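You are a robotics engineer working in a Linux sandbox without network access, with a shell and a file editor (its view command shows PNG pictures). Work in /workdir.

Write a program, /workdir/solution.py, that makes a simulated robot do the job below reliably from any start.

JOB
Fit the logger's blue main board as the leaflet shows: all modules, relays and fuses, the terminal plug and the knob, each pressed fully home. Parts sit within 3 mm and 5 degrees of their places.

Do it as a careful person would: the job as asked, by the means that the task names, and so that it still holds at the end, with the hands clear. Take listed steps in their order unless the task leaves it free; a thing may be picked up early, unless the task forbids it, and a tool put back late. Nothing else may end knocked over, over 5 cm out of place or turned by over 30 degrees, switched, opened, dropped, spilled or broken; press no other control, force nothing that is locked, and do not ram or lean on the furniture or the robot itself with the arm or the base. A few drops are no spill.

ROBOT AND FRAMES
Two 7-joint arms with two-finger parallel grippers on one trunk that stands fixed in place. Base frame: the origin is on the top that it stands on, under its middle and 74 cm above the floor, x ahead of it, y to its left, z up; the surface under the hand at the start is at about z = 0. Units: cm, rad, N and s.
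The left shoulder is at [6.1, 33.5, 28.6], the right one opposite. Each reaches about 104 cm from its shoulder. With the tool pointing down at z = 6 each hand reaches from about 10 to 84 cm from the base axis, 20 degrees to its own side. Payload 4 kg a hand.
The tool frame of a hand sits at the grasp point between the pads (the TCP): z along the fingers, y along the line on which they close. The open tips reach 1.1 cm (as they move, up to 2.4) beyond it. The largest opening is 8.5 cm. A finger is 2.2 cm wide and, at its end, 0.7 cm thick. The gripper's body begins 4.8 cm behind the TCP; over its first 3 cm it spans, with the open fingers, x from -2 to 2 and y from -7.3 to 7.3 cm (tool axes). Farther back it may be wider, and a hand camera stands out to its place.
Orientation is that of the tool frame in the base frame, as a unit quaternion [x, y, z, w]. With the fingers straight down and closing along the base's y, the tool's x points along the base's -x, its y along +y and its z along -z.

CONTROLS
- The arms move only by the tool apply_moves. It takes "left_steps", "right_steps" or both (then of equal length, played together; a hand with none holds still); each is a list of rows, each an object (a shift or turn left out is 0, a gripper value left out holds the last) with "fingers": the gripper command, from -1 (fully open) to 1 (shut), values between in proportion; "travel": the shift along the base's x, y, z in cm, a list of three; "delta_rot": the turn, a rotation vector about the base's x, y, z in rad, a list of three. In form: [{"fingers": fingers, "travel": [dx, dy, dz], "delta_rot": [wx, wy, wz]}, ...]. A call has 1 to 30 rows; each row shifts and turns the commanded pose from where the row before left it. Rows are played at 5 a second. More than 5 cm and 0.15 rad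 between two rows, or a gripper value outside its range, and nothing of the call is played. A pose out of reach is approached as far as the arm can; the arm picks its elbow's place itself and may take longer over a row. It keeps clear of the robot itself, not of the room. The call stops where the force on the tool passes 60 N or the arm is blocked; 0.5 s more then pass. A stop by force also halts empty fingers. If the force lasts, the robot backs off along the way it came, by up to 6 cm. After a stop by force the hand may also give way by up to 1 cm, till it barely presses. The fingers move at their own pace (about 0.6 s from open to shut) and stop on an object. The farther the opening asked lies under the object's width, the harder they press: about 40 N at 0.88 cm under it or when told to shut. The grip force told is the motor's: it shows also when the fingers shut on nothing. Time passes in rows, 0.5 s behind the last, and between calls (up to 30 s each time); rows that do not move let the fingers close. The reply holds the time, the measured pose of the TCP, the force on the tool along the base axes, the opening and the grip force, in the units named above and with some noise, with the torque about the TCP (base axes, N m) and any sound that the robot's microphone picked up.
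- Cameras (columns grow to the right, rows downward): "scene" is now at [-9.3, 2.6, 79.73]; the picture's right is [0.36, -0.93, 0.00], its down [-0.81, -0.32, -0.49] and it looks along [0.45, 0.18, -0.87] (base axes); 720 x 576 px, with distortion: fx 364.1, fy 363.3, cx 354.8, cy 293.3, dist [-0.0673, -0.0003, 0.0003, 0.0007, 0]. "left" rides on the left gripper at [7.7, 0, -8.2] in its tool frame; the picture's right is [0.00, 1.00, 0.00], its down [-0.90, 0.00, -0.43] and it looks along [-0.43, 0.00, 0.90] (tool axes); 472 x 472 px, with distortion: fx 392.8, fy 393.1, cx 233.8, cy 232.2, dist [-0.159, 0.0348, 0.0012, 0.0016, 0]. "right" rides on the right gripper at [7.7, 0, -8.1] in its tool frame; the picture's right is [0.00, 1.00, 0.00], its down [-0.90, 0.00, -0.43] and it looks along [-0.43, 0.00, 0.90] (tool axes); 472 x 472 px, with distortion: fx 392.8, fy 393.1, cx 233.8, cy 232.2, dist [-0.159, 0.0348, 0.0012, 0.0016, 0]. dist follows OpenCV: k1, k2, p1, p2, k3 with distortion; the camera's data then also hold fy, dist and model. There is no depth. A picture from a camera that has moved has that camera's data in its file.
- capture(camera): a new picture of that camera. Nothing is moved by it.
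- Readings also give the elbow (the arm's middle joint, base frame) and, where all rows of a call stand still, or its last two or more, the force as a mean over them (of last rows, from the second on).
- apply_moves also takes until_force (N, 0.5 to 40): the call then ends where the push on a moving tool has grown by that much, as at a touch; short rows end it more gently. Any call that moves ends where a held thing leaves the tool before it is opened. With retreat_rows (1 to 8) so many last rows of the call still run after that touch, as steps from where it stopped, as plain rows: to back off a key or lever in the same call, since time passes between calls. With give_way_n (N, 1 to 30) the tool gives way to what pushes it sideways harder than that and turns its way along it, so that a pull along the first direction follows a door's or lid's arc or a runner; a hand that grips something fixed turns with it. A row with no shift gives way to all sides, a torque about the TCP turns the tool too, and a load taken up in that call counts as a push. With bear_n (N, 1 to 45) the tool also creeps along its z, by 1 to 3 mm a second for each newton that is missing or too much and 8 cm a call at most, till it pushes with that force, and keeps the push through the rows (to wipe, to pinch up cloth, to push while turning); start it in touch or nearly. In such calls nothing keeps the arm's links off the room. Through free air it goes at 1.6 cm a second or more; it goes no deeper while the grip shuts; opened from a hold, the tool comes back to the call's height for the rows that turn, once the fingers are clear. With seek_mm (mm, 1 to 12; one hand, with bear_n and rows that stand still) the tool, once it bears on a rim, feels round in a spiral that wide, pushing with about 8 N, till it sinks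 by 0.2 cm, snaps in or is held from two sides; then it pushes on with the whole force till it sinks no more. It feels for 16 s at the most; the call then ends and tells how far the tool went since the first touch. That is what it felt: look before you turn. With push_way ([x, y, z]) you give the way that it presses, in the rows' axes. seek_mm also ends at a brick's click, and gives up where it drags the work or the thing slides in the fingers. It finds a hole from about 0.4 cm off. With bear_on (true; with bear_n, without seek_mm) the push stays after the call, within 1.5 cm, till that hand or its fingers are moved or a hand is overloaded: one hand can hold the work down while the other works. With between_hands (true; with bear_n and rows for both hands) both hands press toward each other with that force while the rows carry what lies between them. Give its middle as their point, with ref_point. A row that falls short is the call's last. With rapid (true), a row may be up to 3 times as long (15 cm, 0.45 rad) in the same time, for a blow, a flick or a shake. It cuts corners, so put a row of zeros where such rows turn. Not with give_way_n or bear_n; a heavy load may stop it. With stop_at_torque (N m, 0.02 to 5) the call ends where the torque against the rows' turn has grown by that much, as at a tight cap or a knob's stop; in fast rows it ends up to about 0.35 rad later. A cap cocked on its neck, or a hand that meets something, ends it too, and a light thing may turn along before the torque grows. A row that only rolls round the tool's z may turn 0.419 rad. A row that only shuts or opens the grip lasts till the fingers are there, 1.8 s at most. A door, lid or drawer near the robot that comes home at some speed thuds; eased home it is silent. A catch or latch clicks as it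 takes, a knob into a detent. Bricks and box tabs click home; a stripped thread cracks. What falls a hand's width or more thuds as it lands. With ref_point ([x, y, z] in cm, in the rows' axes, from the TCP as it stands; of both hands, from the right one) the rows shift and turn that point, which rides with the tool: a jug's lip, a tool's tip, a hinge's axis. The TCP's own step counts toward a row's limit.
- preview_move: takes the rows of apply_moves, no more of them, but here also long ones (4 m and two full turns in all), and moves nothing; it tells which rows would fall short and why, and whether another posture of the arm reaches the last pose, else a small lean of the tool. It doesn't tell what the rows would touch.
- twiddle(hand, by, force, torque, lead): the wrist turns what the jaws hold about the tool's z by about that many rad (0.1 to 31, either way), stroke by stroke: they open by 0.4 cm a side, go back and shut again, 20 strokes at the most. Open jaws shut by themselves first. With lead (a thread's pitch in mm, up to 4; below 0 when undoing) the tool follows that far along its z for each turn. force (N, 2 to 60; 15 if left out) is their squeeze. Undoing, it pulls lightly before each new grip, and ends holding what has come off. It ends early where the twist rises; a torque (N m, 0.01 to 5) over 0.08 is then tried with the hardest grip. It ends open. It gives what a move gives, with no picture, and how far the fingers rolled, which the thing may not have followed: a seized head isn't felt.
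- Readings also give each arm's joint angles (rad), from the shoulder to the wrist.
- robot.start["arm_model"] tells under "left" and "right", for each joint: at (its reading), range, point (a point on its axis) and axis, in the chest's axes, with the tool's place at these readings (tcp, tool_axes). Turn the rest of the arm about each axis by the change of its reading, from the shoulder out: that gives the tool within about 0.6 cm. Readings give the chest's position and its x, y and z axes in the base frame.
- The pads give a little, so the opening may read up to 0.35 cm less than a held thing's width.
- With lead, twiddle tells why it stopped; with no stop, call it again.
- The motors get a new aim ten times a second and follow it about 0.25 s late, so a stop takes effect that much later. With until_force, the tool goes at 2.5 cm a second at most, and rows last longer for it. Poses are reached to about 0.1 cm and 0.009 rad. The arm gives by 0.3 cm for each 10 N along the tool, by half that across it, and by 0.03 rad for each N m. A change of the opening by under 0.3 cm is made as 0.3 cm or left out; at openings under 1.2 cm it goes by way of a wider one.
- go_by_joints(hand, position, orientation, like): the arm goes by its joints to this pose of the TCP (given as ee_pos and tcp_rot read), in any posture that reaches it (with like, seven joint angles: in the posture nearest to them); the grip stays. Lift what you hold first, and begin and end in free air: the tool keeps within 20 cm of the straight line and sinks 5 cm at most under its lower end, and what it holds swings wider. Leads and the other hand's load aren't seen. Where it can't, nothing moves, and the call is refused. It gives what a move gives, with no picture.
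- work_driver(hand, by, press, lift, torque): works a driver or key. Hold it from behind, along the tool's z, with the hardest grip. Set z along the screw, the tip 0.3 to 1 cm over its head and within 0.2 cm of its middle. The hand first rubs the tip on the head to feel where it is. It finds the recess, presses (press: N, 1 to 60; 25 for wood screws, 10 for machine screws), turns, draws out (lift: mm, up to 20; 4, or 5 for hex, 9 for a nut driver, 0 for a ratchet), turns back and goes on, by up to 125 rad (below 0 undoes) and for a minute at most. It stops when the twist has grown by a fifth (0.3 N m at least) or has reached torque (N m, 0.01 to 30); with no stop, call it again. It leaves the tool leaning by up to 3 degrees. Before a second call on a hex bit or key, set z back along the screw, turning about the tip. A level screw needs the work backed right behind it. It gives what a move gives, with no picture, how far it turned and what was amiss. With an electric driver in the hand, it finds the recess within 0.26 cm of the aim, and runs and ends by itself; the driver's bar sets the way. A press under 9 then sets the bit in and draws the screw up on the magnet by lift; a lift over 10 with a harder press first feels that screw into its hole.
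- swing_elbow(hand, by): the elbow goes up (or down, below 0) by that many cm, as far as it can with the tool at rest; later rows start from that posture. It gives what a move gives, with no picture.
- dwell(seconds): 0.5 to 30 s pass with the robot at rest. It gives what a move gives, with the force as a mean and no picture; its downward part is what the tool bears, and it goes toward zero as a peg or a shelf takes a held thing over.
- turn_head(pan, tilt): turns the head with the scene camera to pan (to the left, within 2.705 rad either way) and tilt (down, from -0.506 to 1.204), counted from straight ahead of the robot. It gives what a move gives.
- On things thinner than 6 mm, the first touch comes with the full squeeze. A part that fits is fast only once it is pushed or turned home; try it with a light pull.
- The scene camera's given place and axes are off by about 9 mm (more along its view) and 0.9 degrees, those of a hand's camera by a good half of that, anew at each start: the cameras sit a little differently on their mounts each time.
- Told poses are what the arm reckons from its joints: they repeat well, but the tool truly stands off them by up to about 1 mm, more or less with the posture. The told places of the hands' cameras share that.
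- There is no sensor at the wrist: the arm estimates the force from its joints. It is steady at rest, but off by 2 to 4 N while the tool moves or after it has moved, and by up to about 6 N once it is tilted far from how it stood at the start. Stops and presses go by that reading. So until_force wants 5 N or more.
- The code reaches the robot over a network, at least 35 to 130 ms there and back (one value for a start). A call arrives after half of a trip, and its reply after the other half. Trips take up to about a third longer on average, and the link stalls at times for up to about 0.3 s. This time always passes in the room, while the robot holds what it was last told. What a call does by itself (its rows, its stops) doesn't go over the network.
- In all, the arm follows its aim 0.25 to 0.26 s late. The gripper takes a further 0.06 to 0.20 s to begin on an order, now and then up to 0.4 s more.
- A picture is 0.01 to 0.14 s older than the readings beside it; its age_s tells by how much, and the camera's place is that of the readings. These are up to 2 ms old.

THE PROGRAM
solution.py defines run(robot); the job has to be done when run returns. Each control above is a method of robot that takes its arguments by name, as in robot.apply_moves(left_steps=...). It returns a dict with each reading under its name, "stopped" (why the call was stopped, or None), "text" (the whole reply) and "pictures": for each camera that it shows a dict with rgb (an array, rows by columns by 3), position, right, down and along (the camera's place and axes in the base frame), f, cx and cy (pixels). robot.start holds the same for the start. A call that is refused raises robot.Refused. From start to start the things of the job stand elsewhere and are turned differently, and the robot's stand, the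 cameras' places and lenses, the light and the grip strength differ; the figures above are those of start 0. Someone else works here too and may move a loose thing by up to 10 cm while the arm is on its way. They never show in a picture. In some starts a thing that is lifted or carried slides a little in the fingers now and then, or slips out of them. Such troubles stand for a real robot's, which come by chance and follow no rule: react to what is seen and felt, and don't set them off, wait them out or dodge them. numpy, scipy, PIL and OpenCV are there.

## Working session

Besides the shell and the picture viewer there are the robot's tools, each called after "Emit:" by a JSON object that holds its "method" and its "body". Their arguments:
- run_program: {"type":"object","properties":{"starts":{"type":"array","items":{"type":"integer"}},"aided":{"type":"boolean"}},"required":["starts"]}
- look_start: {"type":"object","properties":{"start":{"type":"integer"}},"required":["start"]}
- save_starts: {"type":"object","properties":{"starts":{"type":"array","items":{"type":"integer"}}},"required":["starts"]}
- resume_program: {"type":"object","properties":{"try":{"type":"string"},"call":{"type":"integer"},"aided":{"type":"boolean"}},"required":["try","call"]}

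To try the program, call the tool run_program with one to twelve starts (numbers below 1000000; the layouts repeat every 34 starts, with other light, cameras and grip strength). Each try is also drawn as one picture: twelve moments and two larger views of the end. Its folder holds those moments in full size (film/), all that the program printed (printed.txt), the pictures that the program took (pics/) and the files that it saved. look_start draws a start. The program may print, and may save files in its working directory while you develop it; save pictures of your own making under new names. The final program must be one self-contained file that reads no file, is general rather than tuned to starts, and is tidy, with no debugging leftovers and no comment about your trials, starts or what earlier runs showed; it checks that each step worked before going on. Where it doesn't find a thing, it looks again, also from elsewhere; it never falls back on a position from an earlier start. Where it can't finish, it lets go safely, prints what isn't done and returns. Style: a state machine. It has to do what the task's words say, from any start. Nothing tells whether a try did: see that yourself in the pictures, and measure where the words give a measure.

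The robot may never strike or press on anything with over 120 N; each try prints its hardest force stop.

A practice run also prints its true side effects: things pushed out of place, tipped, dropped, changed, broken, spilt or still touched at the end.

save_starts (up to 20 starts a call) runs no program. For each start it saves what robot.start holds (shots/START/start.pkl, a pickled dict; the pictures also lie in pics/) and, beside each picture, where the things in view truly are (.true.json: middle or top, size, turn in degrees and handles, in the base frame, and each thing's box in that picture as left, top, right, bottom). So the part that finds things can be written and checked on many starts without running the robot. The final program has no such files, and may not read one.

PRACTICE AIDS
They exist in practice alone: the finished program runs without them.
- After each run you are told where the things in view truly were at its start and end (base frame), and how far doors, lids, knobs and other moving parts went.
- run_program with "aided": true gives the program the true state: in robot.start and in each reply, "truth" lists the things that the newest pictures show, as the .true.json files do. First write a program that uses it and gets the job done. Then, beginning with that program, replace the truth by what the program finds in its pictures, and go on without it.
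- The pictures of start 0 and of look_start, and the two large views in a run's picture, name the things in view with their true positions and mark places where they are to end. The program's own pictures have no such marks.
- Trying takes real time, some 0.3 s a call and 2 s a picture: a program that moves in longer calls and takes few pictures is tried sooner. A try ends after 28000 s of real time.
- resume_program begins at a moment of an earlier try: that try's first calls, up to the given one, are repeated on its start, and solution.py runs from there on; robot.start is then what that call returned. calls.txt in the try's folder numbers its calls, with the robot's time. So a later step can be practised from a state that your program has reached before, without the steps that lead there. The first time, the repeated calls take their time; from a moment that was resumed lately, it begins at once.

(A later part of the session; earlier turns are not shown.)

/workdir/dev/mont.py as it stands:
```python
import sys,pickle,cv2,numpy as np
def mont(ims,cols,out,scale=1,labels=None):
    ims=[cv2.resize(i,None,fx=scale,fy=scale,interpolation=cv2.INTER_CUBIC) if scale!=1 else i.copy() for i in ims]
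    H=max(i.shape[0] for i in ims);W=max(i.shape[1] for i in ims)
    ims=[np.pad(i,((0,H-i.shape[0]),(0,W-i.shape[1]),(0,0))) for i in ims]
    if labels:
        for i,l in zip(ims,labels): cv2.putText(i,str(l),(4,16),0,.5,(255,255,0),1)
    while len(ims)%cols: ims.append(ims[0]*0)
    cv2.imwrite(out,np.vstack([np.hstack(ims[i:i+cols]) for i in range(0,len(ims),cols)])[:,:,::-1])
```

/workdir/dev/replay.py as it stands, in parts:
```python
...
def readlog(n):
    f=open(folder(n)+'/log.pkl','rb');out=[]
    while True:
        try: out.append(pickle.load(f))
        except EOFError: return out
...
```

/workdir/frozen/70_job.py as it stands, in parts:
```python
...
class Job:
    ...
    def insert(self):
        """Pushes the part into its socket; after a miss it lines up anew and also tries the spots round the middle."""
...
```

```bash
cd /workdir && cut -c1-220 runs/027_start11/log.txt | head -120
```

```text
[carry] step 8 #758 pic 757 t 1568 real 0 (robot 0)
[set_down] step 8 #762 pic 757 t 1575 real 4 (robot 3)
   held [ 0.01  0.02  0.01 -0.04 -0.02  0.04] sup 0.24 n 25 pic 763 TRUE d[-0.01 -0.03  0.09] y0/-0 t0/0
     #764 rel [ 0.   -0.04  1.77 -0.16 -0.02 -0.12] F [0.2, -0.4, -0.8] w 2.4 8N
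     #765 rel [-0.03 -0.02  0.32 -0.16 -0.02 -0.12] F [-0.1, -0.2, -1.0] w 2.4 8N
     #766 apply_moves STOP stopped in row 9 (left hand): FORCE
     #766 rel [-0.06 -0.01  0.14 -0.11  0.03 -0.23] F [-0.4, 0.1, 0.0] w 2.4 5N
[inspect] step 8 #768 pic 763 t 1586 real 9 (robot 8)
   measure plug (28.17 -36.90 -0.11 y0.4 t0.3) g27.1 q0.81 s0.84 n301 sc0.83 lead 6.28 TRUE d[ 0.16  0.1  -0.16] y0 t0 pic 778
   settle table (28.12 -36.85 -0.01 y0.6 t0.0)  TRUE d[ 0.12  0.15 -0.07] y0 t0
[plan] step 8 #778 pic 778 t 1608 real 18 (robot 15)
   board None
   leaflet (53.50 -9.00 0.00 y-85.9 t0.0)
   plan right w1.47 10l>10l board (25.82 -2.06 2.00 y-91.3 t0.0) cost 2.6
[approach] step 8 #779 pic 779 t 1608 real 20 (robot 16)
   confirm True (28.15 -36.97 -0.08 y1.5 t0.0)  TRUE d[ 0.15  0.03 -0.14] y0 t0 pic 786
[pick] step 8 #789 pic 786 t 1633 real 27 (robot 23)
     #790 shut w 1.49 F [0.2, 1.8, 0.2]
   gripped [-0.05 -0.04 -0.01  0.77  0.04 -0.41] sup 0.82 n 56 marks 67 pic 791 TRUE d[ 0.1  -0.03 -0.12] y2/2 t0/1
[carry] step 8 #792 pic 791 t 1636 real 29 (robot 24)
[watch] step 8 #795 pic 791 t 1646 real 33 (robot 28)
[line_up] step 8 #797 pic 791 t 1652 real 36 (robot 30)
   held [-0.06  0.01 -0.06 -0.   -2.67  0.09] sup 0.74 n 46 pic 798 TRUE d[ 0.09  0.03 -0.07] y-91/-91 t0/3
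   sight_board [ 0.01 -0.05 -0.04 -0.16  0.18  0.02] sup 0.64 n 811
   sight_board [ 0.06 -0.05 -0.07  0.04 -0.12  0.01] sup 0.64 n 843
   watched [-0.07 -0.02  0.11  0.29  0.48  0.48] sup 0.73 n 115 pic 799 TRUE d[ 0.11  0.12 -0.16] y-91/-92 t0/3
     #800 rel [ 0.02 -0.01  1.54 -0.09  0.31  0.18] F [-0.3, 1.3, 1.4] w 1.49 10N
   held [-0.   -0.   -0.    0.   -0.01 -0.06] sup 0.70 n 45 pic 801 TRUE d[ 0.08  0.08 -0.14] y-91/-91 t2/1
   sight_board [ 0.04 -0.06 -0.05 -0.07 -0.01  0.11] sup 0.50 n 275
   sight_board [ 0.05 -0.03 -0.08  0.1  -0.08  0.06] sup 0.63 n 709
   watched [ 0.11  0.   -0.06 -0.17  4.83 -0.16] sup 0.82 n 128 pic 802 TRUE d[ 0.07 -0.03 -0.1 ] y-91/-91 t2/4
     #803 rel [ 0.04 -0.07  1.03  0.2  -0.18  0.02] F [0.3, 1.1, 0.0] w 1.49 7N
[insert] step 8 #803 pic 802 t 1658 real 44 (robot 36)
     #804 apply_moves STOP stopped in row 19 (right hand): FORCE
     #804 heard snap
     #804 rel [ 0.12 -0.01 -0.01  0.19 -0.01 -0.07] F [0.1, 1.9, 1.8] w 1.49 20N
[verify] step 8 #806 pic 802 t 1666 real 49 (robot 41)
   sight_board [ 0.06 -0.04  0.01 -0.17 -0.06  0.07] sup 0.52 n 509
   height 8 -0.05 -0.05 g6.2 q0.26 s0.87 n135 sc0.51 | 0.12 g4.5 q0.07 s0.29 n47 sc0.18 | 0.45 g1.8 q-0.23 s0.30 n53 sc0.02 pic 812
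[next_step] step 8 #812 pic 812 t 1680 real 55 (robot 45)
[overlook] step 9 #812 pic 812 t 1680 real 55 (robot 45)
   changes [[26.9, 3.6, 2.7], [31.5, -10.4, 2.7]] pic 815
[find] step 9 #815 pic 815 t 1686 real 57 (robot 48)
[inspect] step 9 #815 pic 815 t 1686 real 57 (robot 48)
   measure knob (28.40 -26.22 -0.17 y-9.8 t0.5) g16.6 q0.65 s0.73 n186 sc0.69 lead 1.40 TRUE d[ 0.1   0.07 -0.22] y-172 t0 pic 824
   settle table (28.37 -26.21 0.01 y115.1 t0.0)  TRUE d[ 0.07  0.09 -0.05] y-172 t0
[plan] step 9 #824 pic 824 t 1708 real 69 (robot 54)
   plan left w2.02 0>0 board (26.57 -8.88 3.00 y-91.3 t0.0) cost 2.5
[approach] step 9 #825 pic 825 t 1708 real 74 (robot 56)
   confirm True (28.43 -26.24 -0.03 y111.8 t0.0)  TRUE d[ 0.13  0.06 -0.09] y-172 t0 pic 832
[pick] step 9 #835 pic 832 t 1736 real 81 (robot 62)
     #836 shut w 1.99 F [0.5, -1.6, -0.5]
   gripped [ 0.02 -0.08  0.01  0.05  0.01  0.12] sup 0.72 n 59 marks 70 pic 837 TRUE d[ 0.11  0.07 -0.09] y-172/112 t0/0
[carry] step 9 #838 pic 837 t 1738 real 82 (robot 63)
[watch] step 9 #841 pic 837 t 1749 real 89 (robot 69)
[line_up] step 9 #843 pic 837 t 1754 real 92 (robot 72)
   held [0.04 0.21 0.07 0.02 0.06 0.  ] sup 0.96 n 52 pic 844 TRUE d[ 0.2   0.07 -0.17] y-16/-92 t0/0
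   sight_board [ 0.06 -0.03 -0.05  0.01 -0.03  0.23] sup 0.21 n 224
   sight_board [-0.08 -0.11  0.03  0.02 -0.3   0.06] sup 0.56 n 701
   watched [-0.05  0.    0.06 -0.08 -0.1  -0.01] sup 0.90 n 86 pic 845 TRUE d[ 0.2   0.02 -0.22] y-16/-92 t0/0
     #846 rel [-0.02 -0.01  2.05  0.14  0.02 -0.04] F [-0.1, -1.1, 0.9] w 1.99 10N
   held [-0.   -0.05 -0.01  0.06 -0.01 -0.03] sup 0.88 n 52 pic 847 TRUE d[ 0.11 -0.03 -0.14] y-15/-91 t0/0
   sight_board [ 0.06 -0.06 -0.05 -0.01 -0.27  0.32] sup 0.16 n 82
   sight_board [-0.07 -0.1   0.03  0.08 -0.27  0.02] sup 0.24 n 228
   watched [ 0.02  0.   -0.03  0.06 -0.11 -0.02] sup 0.94 n 92 pic 848 TRUE d[ 0.11  0.1  -0.21] y-15/-91 t0/0
     #849 rel [ 0.02  0.    1.63  0.04  0.14 -0.08] F [0.2, -0.9, 0.4] w 1.99 7N
[insert] step 9 #849 pic 848 t 1767 real 108 (robot 80)
     #850 heard snap
     #850 rel [ 0.08 -0.05 -0.24  0.04 -0.02 -0.08] F [-2.0, 2.1, 17.1] w 1.99 20N
     #851 rel [ 0.08 -0.05 -0.24  0.04 -0.02 -0.08] F [0.1, -2.8, 3.0] w 1.99 
[verify] step 9 #853 pic 848 t 1777 real 117 (robot 88)
   sight_board [ 0.02 -0.11 -0.02 -0.05  0.05  0.02] sup 0.61 n 616
   height 9 -0.06 -0.06 g6.3 q0.43 s0.76 n125 sc0.59 | 0.58 g-0.1 q-0.13 s0.31 n51 sc0.09 | 1.54 g-7.7 q-0.82 s0.32 n51 sc-0.57 pic 860
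[next_step] step 9 #860 pic 860 t 1793 real 123 (robot 93)
[final_check] step None #860 pic 860 t 1793 real 123 (robot 93)
   sight_board [ 0.02  0.01 -0.04  0.28 -0.1   0.03] sup 0.71 n 1179
   height 0 -0.00 -0.00 g61.4 q0.72 s0.81 n544 sc0.76 | -0.00 g61.4 q0.72 s0.82 n547 sc0.77 | 0.70 g20.6 q0.16 s0.38 n241 sc0.27 pic 863
   height 1 -0.02 -0.03 g47.5 q0.80 s0.79 n398 sc0.79 | -0.03 g47.5 q0.80 s0.79 n399 sc0.79 | -0.02 g47.5 q0.80 s0.79 n401 sc0.80 pic 863
   height 2 -0.01 -0.01 g12.7 q0.34 s0.84 n488 sc0.59 | -0.01 g12.7 q0.34 s0.84 n487 sc0.59 | 0.59 g5.5 q-0.04 s0.42 n250 sc0.19 pic 863
   height 3 -0.05 -0.05 g19.0 q0.84 s0.76 n205 sc0.80 | -0.05 g19.0 q0.84 s0.77 n207 sc0.81 | 0.23 g16.5 q0.66 s0.56 n150 sc0.61 pic 863
   height 4 -0.05 -0.06 g33.1 q0.85 s0.78 n220 sc0.81 | -0.05 g33.1 q0.84 s0.79 n223 sc0.82 | 0.34 g26.2 q0.65 s0.28 n81 sc0.47 pic 863
   height 5 None -0.25 g17.3 q0.18 s0.29 n84 sc0.23 | 0.32 g24.5 q0.56 s0.32 n92 sc0.44 | 0.74 g28.7 q0.70 s0.32 n96 sc0.51 pic 863
   height 6 0.14 0.14 g3.4 q0.95 s0.73 n62 sc0.84 | 0.22 g3.4 q0.95 s0.73 n62 sc0.84 | 0.32 g3.4 q0.95 s0.73 n62 sc0.84 pic 863
   height 7 None -0.03 g-3.3 q-1.05 s0.37 n33 sc-0.80 | 0.57 g-2.9 q-1.00 s0.52 n58 sc-0.75 | 0.75 g-2.8 q-0.97 s0.50 n56 sc-0.72 pic 863
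   height 8 0.01 0.02 g4.3 q0.19 s0.96 n135 sc0.44 | 0.01 g4.3 q0.19 s0.96 n136 sc0.44 | 0.80 g2.6 q-0.00 s0.59 n91 sc0.25 pic 863
   height 9 -0.01 -0.01 g6.5 q0.40 s0.87 n170 sc0.64 | 0.23 g4.5 q0.23 s0.54 n106 sc0.39 | 1.59 g-8.5 q-0.74 s0.20 n38 sc-0.49 pic 863
   sight_board [-0.   -0.05 -0.04 -0.13  0.18  0.03] sup 0.64 n 1064
   height 5 0.53 0.08 g21.4 q0.47 s0.39 n81 sc0.43 | 0.53 g24.8 q0.62 s0.62 n135 sc0.62 | 0.54 g24.8 q0.62 s0.62 n135 sc0.62 pic 867
   height 7 None 0.05 g-3.0 q-0.51 s0.34 n41 sc-0.26 | 0.08 g-2.9 q-0.51 s0.39 n47 sc-0.26 | 0.48 g-1.7 q-0.33 s0.16 n24 sc-0.08 pic 867
   sight_board [ 0.07 -0.01 -0.06 -0.04  0.11 -0.07] sup 0.65 n 1202
   height 5 None -0.09 g14.9 q-0.08 s0.14 n39 sc0.03 | 0.76 g25.5 q0.36 s0.42 n124 sc0.39 | 0.75 g25.2 q0.35 s0.46 n134 sc0.41 pic 871
   height 7 None 0.02 g-7.2 q-0.89 s0.45 n54 sc-0.64 | 0.03 g-7.2 q-0.89 s0.43 n52 sc-0.64 | 0.63 g-7.4 q-0.90 s0.28 n45 sc-0.65 pic 871
   sight_board [ 0.   -0.04 -0.06 -0.13  0.15  0.01] sup 0.63 n 1113
   height 5 0.93 -0.01 g18.7 q0.04 s0.17 n47 sc0.10 | 0.93 g29.9 q0.51 s0.57 n170 sc0.54 | 0.72 g26.6 q0.45 s0.39 n116 sc0.42 pic 873
   height 7 None -0.32 g-5.3 q-0.77 s0.36 n33 sc-0.52 | 0.06 g-5.5 q-0.80 s0.31 n38 sc-0.55 | 0.69 g-5.9 q-0.84 s0.26 n41 sc-0.59 pic 873
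[next_step] step None #873 pic 873 t 1826 real 139 (robot 104)
[overlook] step 5 #873 pic 873 t 1826 real 139 (robot 104)
[find] step 5 #876 pic 876 t 1833 real 142 (robot 107)
[inspect] step 5 #876 pic 876 t 1833 real 142 (robot 107)
   sight_board [ 0.03 -0.04 -0.03  0.01  0.28  0.15] sup 0.78 n 1048
   sight_board [ 0.04 -0.09 -0.06 -0.18  0.1  -0.  ] sup 0.65 n 633
   measure relay (30.55 -8.59 2.82 y-89.9 t0.3) g56.1 q0.79 s0.73 n406 sc0.76 lead 5.91 TRUE d[ 0.14  0.11 -0.04] y-90 t0 pic 883
   settle propped (30.55 -8.59 2.82 y-89.9 t0.3)  TRUE d[ 0.14  0.11 -0.04] y-90 t0
[plan] step 5 #883 pic 883 t 1846 real 150 (robot 111)
   plan right w2.78 0>0 board (30.78 -8.57 2.00 y-91.3 t0.0) cost 1.0
[approach] step 5 #884 pic 884 t 1846 real 151 (robot 112)
   confirm True (30.48 -8.64 2.75 y-90.0 t0.2)  TRUE d[ 0.09  0.06 -0.11] y-90 t0 pic 891
[pick] step 5 #894 pic 891 t 1871 real 158 (robot 118)
     #895 shut w 2.81 F [-0.7, 0.1, 0.0]
   gripped [ 0.   -0.05  0.01  0.01 -0.15  0.25] sup 0.74 n 66 marks 74 pic 896 TRUE d[ 0.19 -0.08 -0.12] y-91/-90 t1/0
[carry] step 5 #897 pic 896 t 1874 real 160 (robot 120)
[watch] step 5 #898 pic 896 t 1875 real 161 (robot 121)
[line_up] step 5 #901 pic 896 t 1881 real 164 (robot 124)
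   held [-0.    0.09 -0.    0.04  0.05 -0.17] sup 0.94 n 66 pic 902 TRUE d[ 0.17  0.09 -0.13] y-92/-91 t1/0
   sight_board [ 0.04 -0.03 -0.01  0.05  0.19  0.  ] sup 0.74 n 692
   sight_board [ 0.07 -0.06 -0.05 -0.14 -0.1   0.04] sup 0.70 n 1043
   watched [ 0.02  0.03 -0.03  0.06  0.01 -0.08] sup 0.92 n 160 pic 903 TRUE d[ 0.15  0.11 -0.11] y-92/-91 t1/0
     #904 rel [-0.   -0.05  1.51  0.13 -0.08  0.13] F [0.5, 1.3, 1.1] w 2.81 10N
   held [-0.01  0.01 -0.   -0.06 -0.08  0.07] sup 0.99 n 69 pic 905 TRUE d[ 0.1   0.09 -0.09] y-92/-91 t0/0
   sight_board [ 0.03 -0.04 -0.05  0.14 -0.    0.07] sup 0.61 n 319
```

```bash
cd /workdir && cat > /tmp/t4.py <<'E'
import sys;sys.path.insert(0,'/workdir/dev')
from replay import *
for run,off,lo,hi in (('26_11',0,600,800),('27_11',758,0,1000)):
    L=readlog(run);last={}
    print(run,len(L))
    for n,(name,kw,o) in enumerate(L):
        if not lo<=n+off<=hi or not isinstance(o,dict): continue
        for t in o.get('truth') or []:
            c=np.array(t['centre'])
            key=t['name']+(' a' if t['name']=='orange relay' and c[0]<33 else '')
            if key in('blue blade fuse','orange relay a','red blade fuse','orange relay'):
                if key not in last or np.linalg.norm(last[key]-c)>.15: print(n+off,name,kw.get('camera'),key,c,t['yaw'],t['tilt'],o.get('time'))
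                last[key]=c
E
OMP_NUM_THREADS=1 python3 /tmp/t4.py; sed -n 750,775p runs/027_start11/calls.txt; echo; sed -n 750,765p runs/026_start11/calls.txt
```

```text
26_11 794
600 go_by_joints None orange relay a [30.7 -8.7  4.1] -92.0 3 1266.3
600 go_by_joints None orange relay [35.  -8.8  4. ] -91.0 2 1266.3
600 go_by_joints None red blade fuse [17.7  7.9 28.1] 93.0 27 1266.3
600 go_by_joints None blue blade fuse [40.5 31.9  0.2] 35.0 88 1266.3
601 go_by_joints None red blade fuse [26.7  7.3  9.4] 90.0 1 1268.9
606 apply_moves None red blade fuse [25.8  7.3  4.6] 90.0 1 1278.4
609 apply_moves None red blade fuse [25.8  7.2  4.1] 90.0 2 1280.3
610 apply_moves None red blade fuse [25.8  7.2  3.4] 90.0 1 1284.3
629 apply_moves None red blade fuse [25.8  7.2  3.1] 89.0 0 1322.8
653 apply_moves None blue blade fuse [40.6 32.   0.5] 35.0 87 1365.7
655 apply_moves None blue blade fuse [40.6 31.9  6. ] 35.0 87 1367.3
656 go_by_joints None blue blade fuse [40.7 31.7  6. ] 85.0 86 1370.4
657 go_by_joints None blue blade fuse [40.5 31.4  6.1] 135.0 87 1373.4
659 apply_moves None blue blade fuse [40.  31.1  2.2] 136.0 90 1376.1
660 apply_moves None blue blade fuse [39.9 31.1  0.7] 136.0 90 1377.7
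661 apply_moves None blue blade fuse [40.  31.1  0.5] 136.0 90 1380.1
662 apply_moves None blue blade fuse [39.9 31.1  0.2] 136.0 88 1381.1
682 apply_moves None blue blade fuse [39.9 31.   5.8] 138.0 88 1418.4
683 go_by_joints None blue blade fuse [38.1 24.6  8.4] 155.0 76 1421.5
684 go_by_joints None blue blade fuse [34.7 18.7 10.9] -168.0 56 1424.4
685 go_by_joints None blue blade fuse [30.1 13.7 13. ] -130.0 33 1427.3
686 go_by_joints None blue blade fuse [28.   8.6 10.9] -109.0 15 1429.8
687 go_by_joints None blue blade fuse [25.1  3.4  9. ] -90.0 2 1432.3
694 apply_moves None blue blade fuse [25.7  3.2  4.5] -90.0 2 1447.1
697 apply_moves None blue blade fuse [25.7  3.2  4.1] -90.0 2 1449.1
698 apply_moves None blue blade fuse [25.7  3.2  3.1] -91.0 4 1453.7
27_11 1117
758 start None orange relay [35.  -8.7  4. ] -91.0 1 1567.6
758 start None red blade fuse [25.8  7.2  3.2] 89.0 0 1567.6
758 start None blue blade fuse [27.   3.4  2.6] -79.0 114 1567.6
798 capture right orange relay a [30.3 -8.7  4.8] -90.0 0 None
806 apply_moves None blue blade fuse [27.   3.6  2.2] -91.0 88 1665.5
897 apply_moves None orange relay a [30.4 -8.6 10.4] -91.0 1 1873.8
898 go_by_joints None orange relay a [30.6 -8.6 10.7] -92.0 1 1874.7
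904 apply_moves None orange relay a [30.6 -8.7  5.5] -92.0 0 1885.6
907 apply_moves None orange relay a [30.5 -8.7  5. ] -92.0 1 1887.7
908 apply_moves None orange relay a [30.6 -8.7  4. ] -92.0 1 1892.1
750 1555.7 s go_by_joints
751 1555.8 s capture
752 1556.9 s apply_moves
753 1559.2 s apply_moves
754 1560.8 s apply_moves
755 1561.8 s apply_moves
756 1562.0 s capture
757 1563.4 s apply_moves
758 1567.6 s go_by_joints
759 1568.5 s go_by_joints
760 1571.8 s go_by_joints
761 1575.3 s go_by_joints
762 1575.4 s capture
763 1578.4 s apply_moves
764 1580.1 s apply_moves
765 1582.5 s apply_moves
766 1583.5 s apply_moves
767 1585.5 s apply_moves
768 1589.7 s go_by_joints
769 1592.6 s go_by_joints
770 1595.4 s go_by_joints
771 1597.2 s go_by_joints
772 1598.4 s apply_moves
773 1598.5 s capture
774 1601.3 s go_by_joints
775 1604.5 s go_by_joints

750 1556.6 s go_by_joints
751 1556.8 s capture
752 1557.8 s apply_moves
753 1560.1 s apply_moves
754 1561.7 s apply_moves
755 1562.7 s apply_moves
756 1562.9 s capture
757 1564.3 s apply_moves
758 1568.5 s go_by_joints
759 1568.8 s capture
760 1569.3 s capture
761 1569.9 s capture
762 1570.4 s capture
763 1570.9 s capture
764 1571.4 s capture
765 1571.9 s capture
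```

View /workdir/runs/027_start11/film.png

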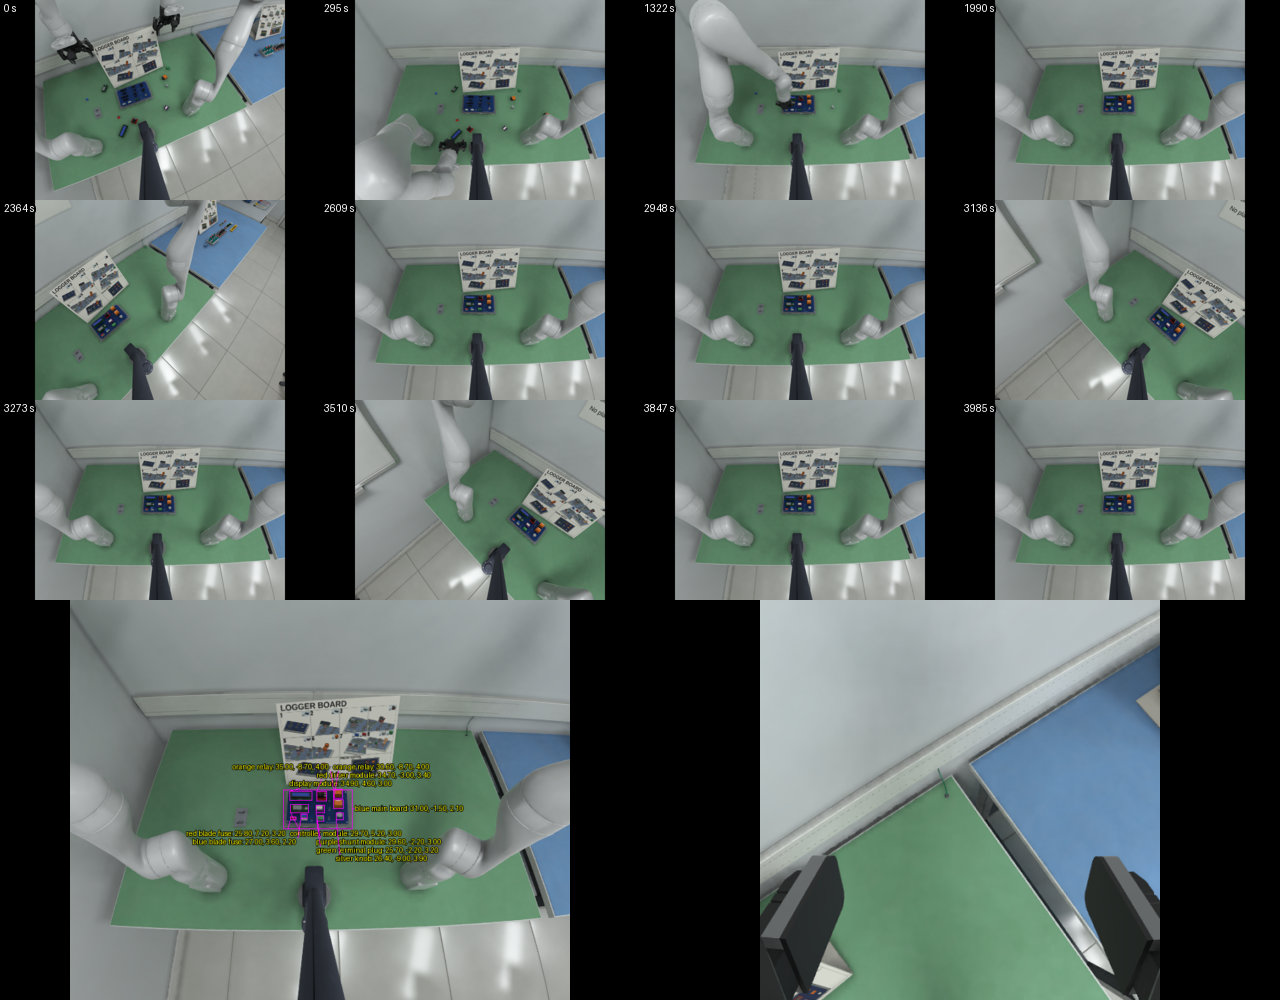

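```bash
cd /workdir && cut -c1-220 runs/027_start11/log.txt | sed -n 135,260p
```

```text
   sight_board [ 0.02 -0.01 -0.01  0.08  0.11  0.1 ] sup 0.71 n 1092
   sight_board [ 0.04 -0.08 -0.   -0.14  0.01  0.16] sup 0.69 n 509
   measure blue fuse (27.41 -1.36 -5.44 y-154.3 t103.8) g0.0 q-1.00 s0.46 n137 sc-0.75 lead inf TRUE d[ 1.33 -5.   -7.87] y-91 t88 pic 927
  !! SETBACK in inspect step 7 #927: it can't be made out
[recover] step 7 #927 pic 927 t 1929 real 194 (robot 147)
[overlook] step 7 #927 pic 927 t 1929 real 194 (robot 147)
[find] step 7 #931 pic 931 t 1938 real 197 (robot 150)
[inspect] step 7 #963 pic 963 t 1996 real 221 (robot 170)
   sight_board [ 0.02 -0.06 -0.04  0.01  0.05  0.17] sup 0.65 n 734
   sight_board [ 0.04 -0.02 -0.05  0.15 -0.26  0.22] sup 0.52 n 382
   measure blue fuse (26.98 -8.88 4.40 y123.4 t105.4) g2.0 q-0.13 s0.23 n77 sc0.05 lead inf TRUE d[  0.67 -11.88   1.95] y-91 t88 pic 971
  !! SETBACK in inspect step 7 #971: it can't be made out
[recover] step 7 #971 pic 971 t 2013 real 229 (robot 176)
[overlook] step 7 #971 pic 971 t 2013 real 229 (robot 176)
   changes [[35.8, -2.5, 2.7]] pic 974
[find] step 7 #974 pic 974 t 2021 real 233 (robot 179)
[inspect] step 7 #977 pic 977 t 2027 real 235 (robot 181)
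   sight_board [ 0.01 -0.04 -0.01 -0.03  0.01  0.19] sup 0.72 n 757
   sight_board [ 0.04 -0.1  -0.07 -0.03  0.07  0.01] sup 0.67 n 990
   measure blue fuse (19.75 -9.36 -30.17 y-89.7 t81.3) g0.0 q-1.00 s0.35 n128 sc-0.75 lead inf TRUE d[ -8.19 -12.97 -32.22] y-91 t88 pic 984
  !! SETBACK in inspect step 7 #984: it can't be made out
[recover] step 7 #984 pic 984 t 2043 real 243 (robot 187)
[overlook] step 7 #984 pic 984 t 2043 real 243 (robot 187)
   changes [[35.8, -2.5, 2.7]] pic 987
[find] step 7 #987 pic 987 t 2052 real 247 (robot 189)
[inspect] step 7 #1133 pic 1133 t 2373 real 371 (robot 298)
   sight_board [ 0.   -0.05 -0.04 -0.11 -0.06  0.19] sup 0.69 n 866
   sight_board [ 0.07 -0.03 -0.01  0.    0.08 -0.08] sup 0.59 n 557
   measure blue fuse (34.08 -7.28 4.44 y74.3 t101.4) g0.5 q-0.18 s0.25 n68 sc0.04 lead inf TRUE d[  6.19 -11.14   2.05] y-91 t88 pic 1139
  !! SETBACK in inspect step 7 #1139: it can't be made out
[recover] step 7 #1139 pic 1139 t 2387 real 379 (robot 302)
[overlook] step 7 #1140 pic 1139 t 2391 real 380 (robot 303)
   changes [[35.4, -3.0, 2.7], [33.5, -8.8, 2.7], [25.8, 2.9, 2.7], [35.8, -2.5, 2.7]] pic 1144
[find] step 7 #1144 pic 1144 t 2399 real 384 (robot 306)
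[inspect] step 7 #1147 pic 1147 t 2405 real 386 (robot 308)
   sight_board [ 0.06 -0.04 -0.07 -0.23  0.07  0.06] sup 0.70 n 956
   sight_board [ 0.07  0.01 -0.06  0.16 -0.02  0.03] sup 0.57 n 601
   measure blue fuse (26.97 -11.43 1.94 y100.4 t86.9) g3.9 q-0.06 s0.18 n59 sc0.06 lead inf TRUE d[  0.91 -14.88  -0.21] y-91 t88 pic 1154
  !! SETBACK in inspect step 7 #1154: it can't be made out
[recover] step 7 #1154 pic 1154 t 2419 real 395 (robot 313)
[overlook] step 7 #1155 pic 1154 t 2422 real 395 (robot 314)
   changes [[35.4, -3.0, 2.7], [33.5, -8.8, 2.7], [25.8, 2.9, 2.7], [35.8, -2.5, 2.7]] pic 1159
[find] step 7 #1159 pic 1159 t 2430 real 399 (robot 317)
[inspect] step 7 #1241 pic 1241 t 2615 real 468 (robot 374)
   sight_board [-0.    0.02 -0.01 -0.03  0.17  0.07] sup 0.66 n 933
   sight_board [ 0.03 -0.05 -0.03 -0.   -0.1  -0.14] sup 0.53 n 731
   measure blue fuse (30.90 0.76 0.25 y0.0 t0.4) g0.1 q-0.83 s0.01 n2 sc-0.58 lead inf TRUE d[ 3.9  -2.83 -1.  ] y-91 t88 pic 1246
  !! SETBACK in inspect step 7 #1246: it can't be made out
[recover] step 7 #1246 pic 1246 t 2623 real 474 (robot 377)
[overlook] step 7 #1247 pic 1246 t 2626 real 475 (robot 377)
   changes [[35.4, -3.0, 2.7], [33.5, -8.8, 2.7], [25.8, 2.9, 2.7], [35.8, -2.5, 2.7]] pic 1251
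[find] step 7 #1251 pic 1251 t 2634 real 478 (robot 380)
[inspect] step 7 #1317 pic 1317 t 2776 real 527 (robot 422)
   sight_board [ 0.01 -0.05 -0.01  0.25 -0.13  0.26] sup 0.71 n 567
   sight_board [ 0.05 -0.06 -0.02 -0.04 -0.07  0.24] sup 0.60 n 335
   measure blue fuse (26.55 -9.01 4.27 y85.7 t109.0) g-0.5 q-0.14 s0.21 n74 sc0.03 lead inf TRUE d[ -1.35 -12.57   1.76] y-91 t88 pic 1323
  !! SETBACK in inspect step 7 #1323: it can't be made out
[recover] step 7 #1323 pic 1323 t 2786 real 533 (robot 425)
[overlook] step 7 #1324 pic 1323 t 2790 real 534 (robot 426)
   changes [[35.4, -3.0, 2.7], [33.5, -8.8, 2.7], [25.8, 2.9, 2.7], [35.8, -2.5, 2.7]] pic 1328
[find] step 7 #1328 pic 1328 t 2798 real 537 (robot 428)
[inspect] step 7 #1401 pic 1401 t 2954 real 588 (robot 471)
   sight_board [-0.01  0.03 -0.01  0.15  0.05  0.07] sup 0.74 n 965
   sight_board [ 0.02 -0.03 -0.04 -0.04  0.   -0.08] sup 0.56 n 796
   measure blue fuse (26.43 3.56 3.75 y-85.9 t124.1) g1.8 q0.06 s0.41 n142 sc0.23 lead inf TRUE d[0.22 0.02 1.02] y-91 t88 pic 1406
  !! SETBACK in inspect step 7 #1406: it can't be made out
[recover] step 7 #1406 pic 1406 t 2964 real 593 (robot 474)
[overlook] step 7 #1406 pic 1406 t 2964 real 593 (robot 474)
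   changes [[35.7, -2.9, 2.7], [34.0, 4.5, 2.7], [35.4, -3.0, 2.7], [33.5, -8.8, 2.7], [25.8, 2.9, 2.7], [35.8, -2.5, 2.7]] pic 1410
[find] step 7 #1410 pic 1410 t 2974 real 597 (robot 477)
[inspect] step 7 #1413 pic 1413 t 2981 real 599 (robot 479)
   sight_board [-0.02 -0.01 -0.02  0.24 -0.04  0.04] sup 0.77 n 859
   sight_board [ 0.13 -0.02 -0.09 -0.25  0.06  0.07] sup 0.65 n 832
   measure blue fuse (28.63 4.07 1.91 y85.4 t59.2) g5.4 q0.21 s0.39 n109 sc0.30 lead inf TRUE d[0.83 0.27 0.2 ] y-91 t88 pic 1419
  !! SETBACK in inspect step 7 #1419: it can't be made out
[recover] step 7 #1419 pic 1419 t 2993 real 606 (robot 482)
[overlook] step 7 #1419 pic 1419 t 2993 real 606 (robot 482)
   changes [[35.7, -2.9, 2.7], [34.0, 4.5, 2.7], [35.4, -3.0, 2.7], [33.5, -8.8, 2.7], [25.8, 2.9, 2.7], [35.8, -2.5, 2.7]] pic 1423
[find] step 7 #1423 pic 1423 t 3003 real 609 (robot 485)
[inspect] step 7 #1636 pic 1636 t 3460 real 766 (robot 615)
   sight_board [ 0.02 -0.08 -0.02 -0.05  0.25  0.02] sup 0.72 n 1021
   sight_board [ 0.15 -0.03 -0.08  0.14 -0.08  0.11] sup 0.61 n 886
   measure blue fuse (33.54 -0.21 0.31 y-0.8 t12.3) g-2.8 q-0.37 s0.44 n121 sc-0.12 lead inf TRUE d[ 6.54 -4.01 -0.96] y-91 t88 pic 1644
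  !! SETBACK in inspect step 7 #1644: it can't be made out
[recover] step 7 #1644 pic 1644 t 3480 real 775 (robot 621)
[overlook] step 7 #1645 pic 1644 t 3484 real 776 (robot 622)
   changes [[35.6, -2.6, 2.7], [33.1, -7.3, 2.7], [35.7, -2.9, 2.7], [34.0, 4.5, 2.7], [35.4, -3.0, 2.7], [33.5, -8.8, 2.7], [25.8, 2.9, 2.7], [35.8, -2.5, 2.7]] pic 1649
[find] step 7 #1649 pic 1649 t 3492 real 779 (robot 624)
[inspect] step 7 #1803 pic 1803 t 3826 real 899 (robot 728)
   sight_board [ 0.05 -0.09 -0.03 -0.27  0.09  0.19] sup 0.62 n 489
   sight_board [-0.03  0.02 -0.04  0.14 -0.19  0.13] sup 0.61 n 723
   measure blue fuse (28.24 -11.03 -0.05 y-0.3 t4.5) g-0.0 q-0.47 s0.20 n52 sc-0.22 lead inf TRUE d[  1.26 -14.7   -1.3 ] y-91 t88 pic 1809
  !! SETBACK in inspect step 7 #1809: it can't be made out
[recover] step 7 #1809 pic 1809 t 3836 real 905 (robot 732)
[overlook] step 7 #1810 pic 1809 t 3839 real 905 (robot 732)
   changes [[35.4, -8.1, 2.7], [34.2, 4.1, 2.7], [33.9, -2.9, 2.7], [29.2, -9.2, 2.7], [25.8, 7.3, 2.7], [25.5, 3.3, 2.7], [30.6, -2.2, 2.7], [27.6, -2.1, 2.7], [26.2, -9.4, 2.7], [29.6, 2.5, 2.7], [35.6, -2.6, 2.7], [33
[find] step 7 #1814 pic 1814 t 3847 real 908 (robot 735)
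[inspect] step 7 #1817 pic 1817 t 3853 real 911 (robot 737)
   sight_board [ 0.01  0.   -0.03  0.11  0.06  0.06] sup 0.65 n 631
   sight_board [ 0.02 -0.09 -0.03 -0.01 -0.    0.05] sup 0.65 n 1006
   measure blue fuse (26.54 -8.63 4.95 y-173.1 t115.9) g1.9 q-0.37 s0.24 n73 sc-0.12 lead inf TRUE d[ -0.57 -11.38   2.34] y-91 t88 pic 1824
  !! SETBACK in inspect step 7 #1824: it can't be made out
[recover] step 7 #1824 pic 1824 t 3868 real 919 (robot 742)
[overlook] step 7 #1825 pic 1824 t 3872 real 920 (robot 743)
   changes [[35.4, -8.1, 2.7], [34.2, 4.1, 2.7], [33.9, -2.9, 2.7], [29.2, -9.2, 2.7], [25.8, 7.3, 2.7], [25.5, 3.3, 2.7], [30.6, -2.2, 2.7], [27.6, -2.1, 2.7], [26.2, -9.4, 2.7], [29.6, 2.5, 2.7], [35.6, -2.6, 2.7], [33
[find] step 7 #1829 pic 1829 t 3880 real 923 (robot 746)
[inspect] step 7 #1833 pic 1833 t 3890 real 926 (robot 749)
   sight_board [ 0.    0.02 -0.02 -0.07  0.18  0.05] sup 0.68 n 961
   sight_board [ 0.05 -0.02 -0.03 -0.13  0.09  0.07] sup 0.65 n 1037
   measure blue fuse (21.52 0.68 -11.09 y140.4 t86.3) g0.0 q-1.00 s0.12 n39 sc-0.75 lead inf TRUE d[ -4.84  -2.23 -13.23] y-91 t88 pic 1841
  !! SETBACK in inspect step 7 #1841: it can't be made out
[recover] step 7 #1841 pic 1841 t 3907 real 934 (robot 754)
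[overlook] step 7 #1841 pic 1841 t 3907 real 934 (robot 754)
   changes [[35.4, -8.1, 2.7], [34.2, 4.1, 2.7], [33.9, -2.9, 2.7], [29.2, -9.2, 2.7], [25.8, 7.3, 2.7], [25.5, 3.3, 2.7], [30.6, -2.2, 2.7], [27.6, -2.1, 2.7], [26.2, -9.4, 2.7], [29.6, 2.5, 2.7], [35.6, -2.6, 2.7], [33
[find] step 7 #1845 pic 1845 t 3917 real 938 (robot 757)
[inspect] step 7 #1848 pic 1848 t 3924 real 940 (robot 759)
   sight_board [ 0.02 -0.02 -0.07  0.16 -0.04  0.17] sup 0.78 n 614
   sight_board [ 0.06 -0.03 -0.06 -0.25 -0.04  0.25] sup 0.59 n 338
   measure blue fuse (30.85 3.61 -3.22 y72.3 t58.6) g0.0 q-1.00 s0.43 n137 sc-0.75 lead inf TRUE d[ 3.25  0.55 -4.92] y-91 t88 pic 1855
  !! SETBACK in inspect step 7 #1855: it can't be made out
[recover] step 7 #1855 pic 1855 t 3940 real 947 (robot 763)
[overlook] step 7 #1855 pic 1855 t 3940 real 947 (robot 763)
   changes [[35.4, -8.1, 2.7], [34.2, 4.1, 2.7], [33.9, -2.9, 2.7], [29.2, -9.2, 2.7], [25.8, 7.3, 2.7], [25.5, 3.3, 2.7], [30.6, -2.2, 2.7], [27.6, -2.1, 2.7], [26.2, -9.4, 2.7], [29.6, 2.5, 2.7], [35.6, -2.6, 2.7], [33
[find] step 7 #1859 pic 1859 t 3948 real 950 (robot 766)
[inspect] step 7 #1863 pic 1863 t 3958 real 954 (robot 769)
   sight_board [ 0.04 -0.05  0.01 -0.16  0.24  0.11] sup 0.69 n 939
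```

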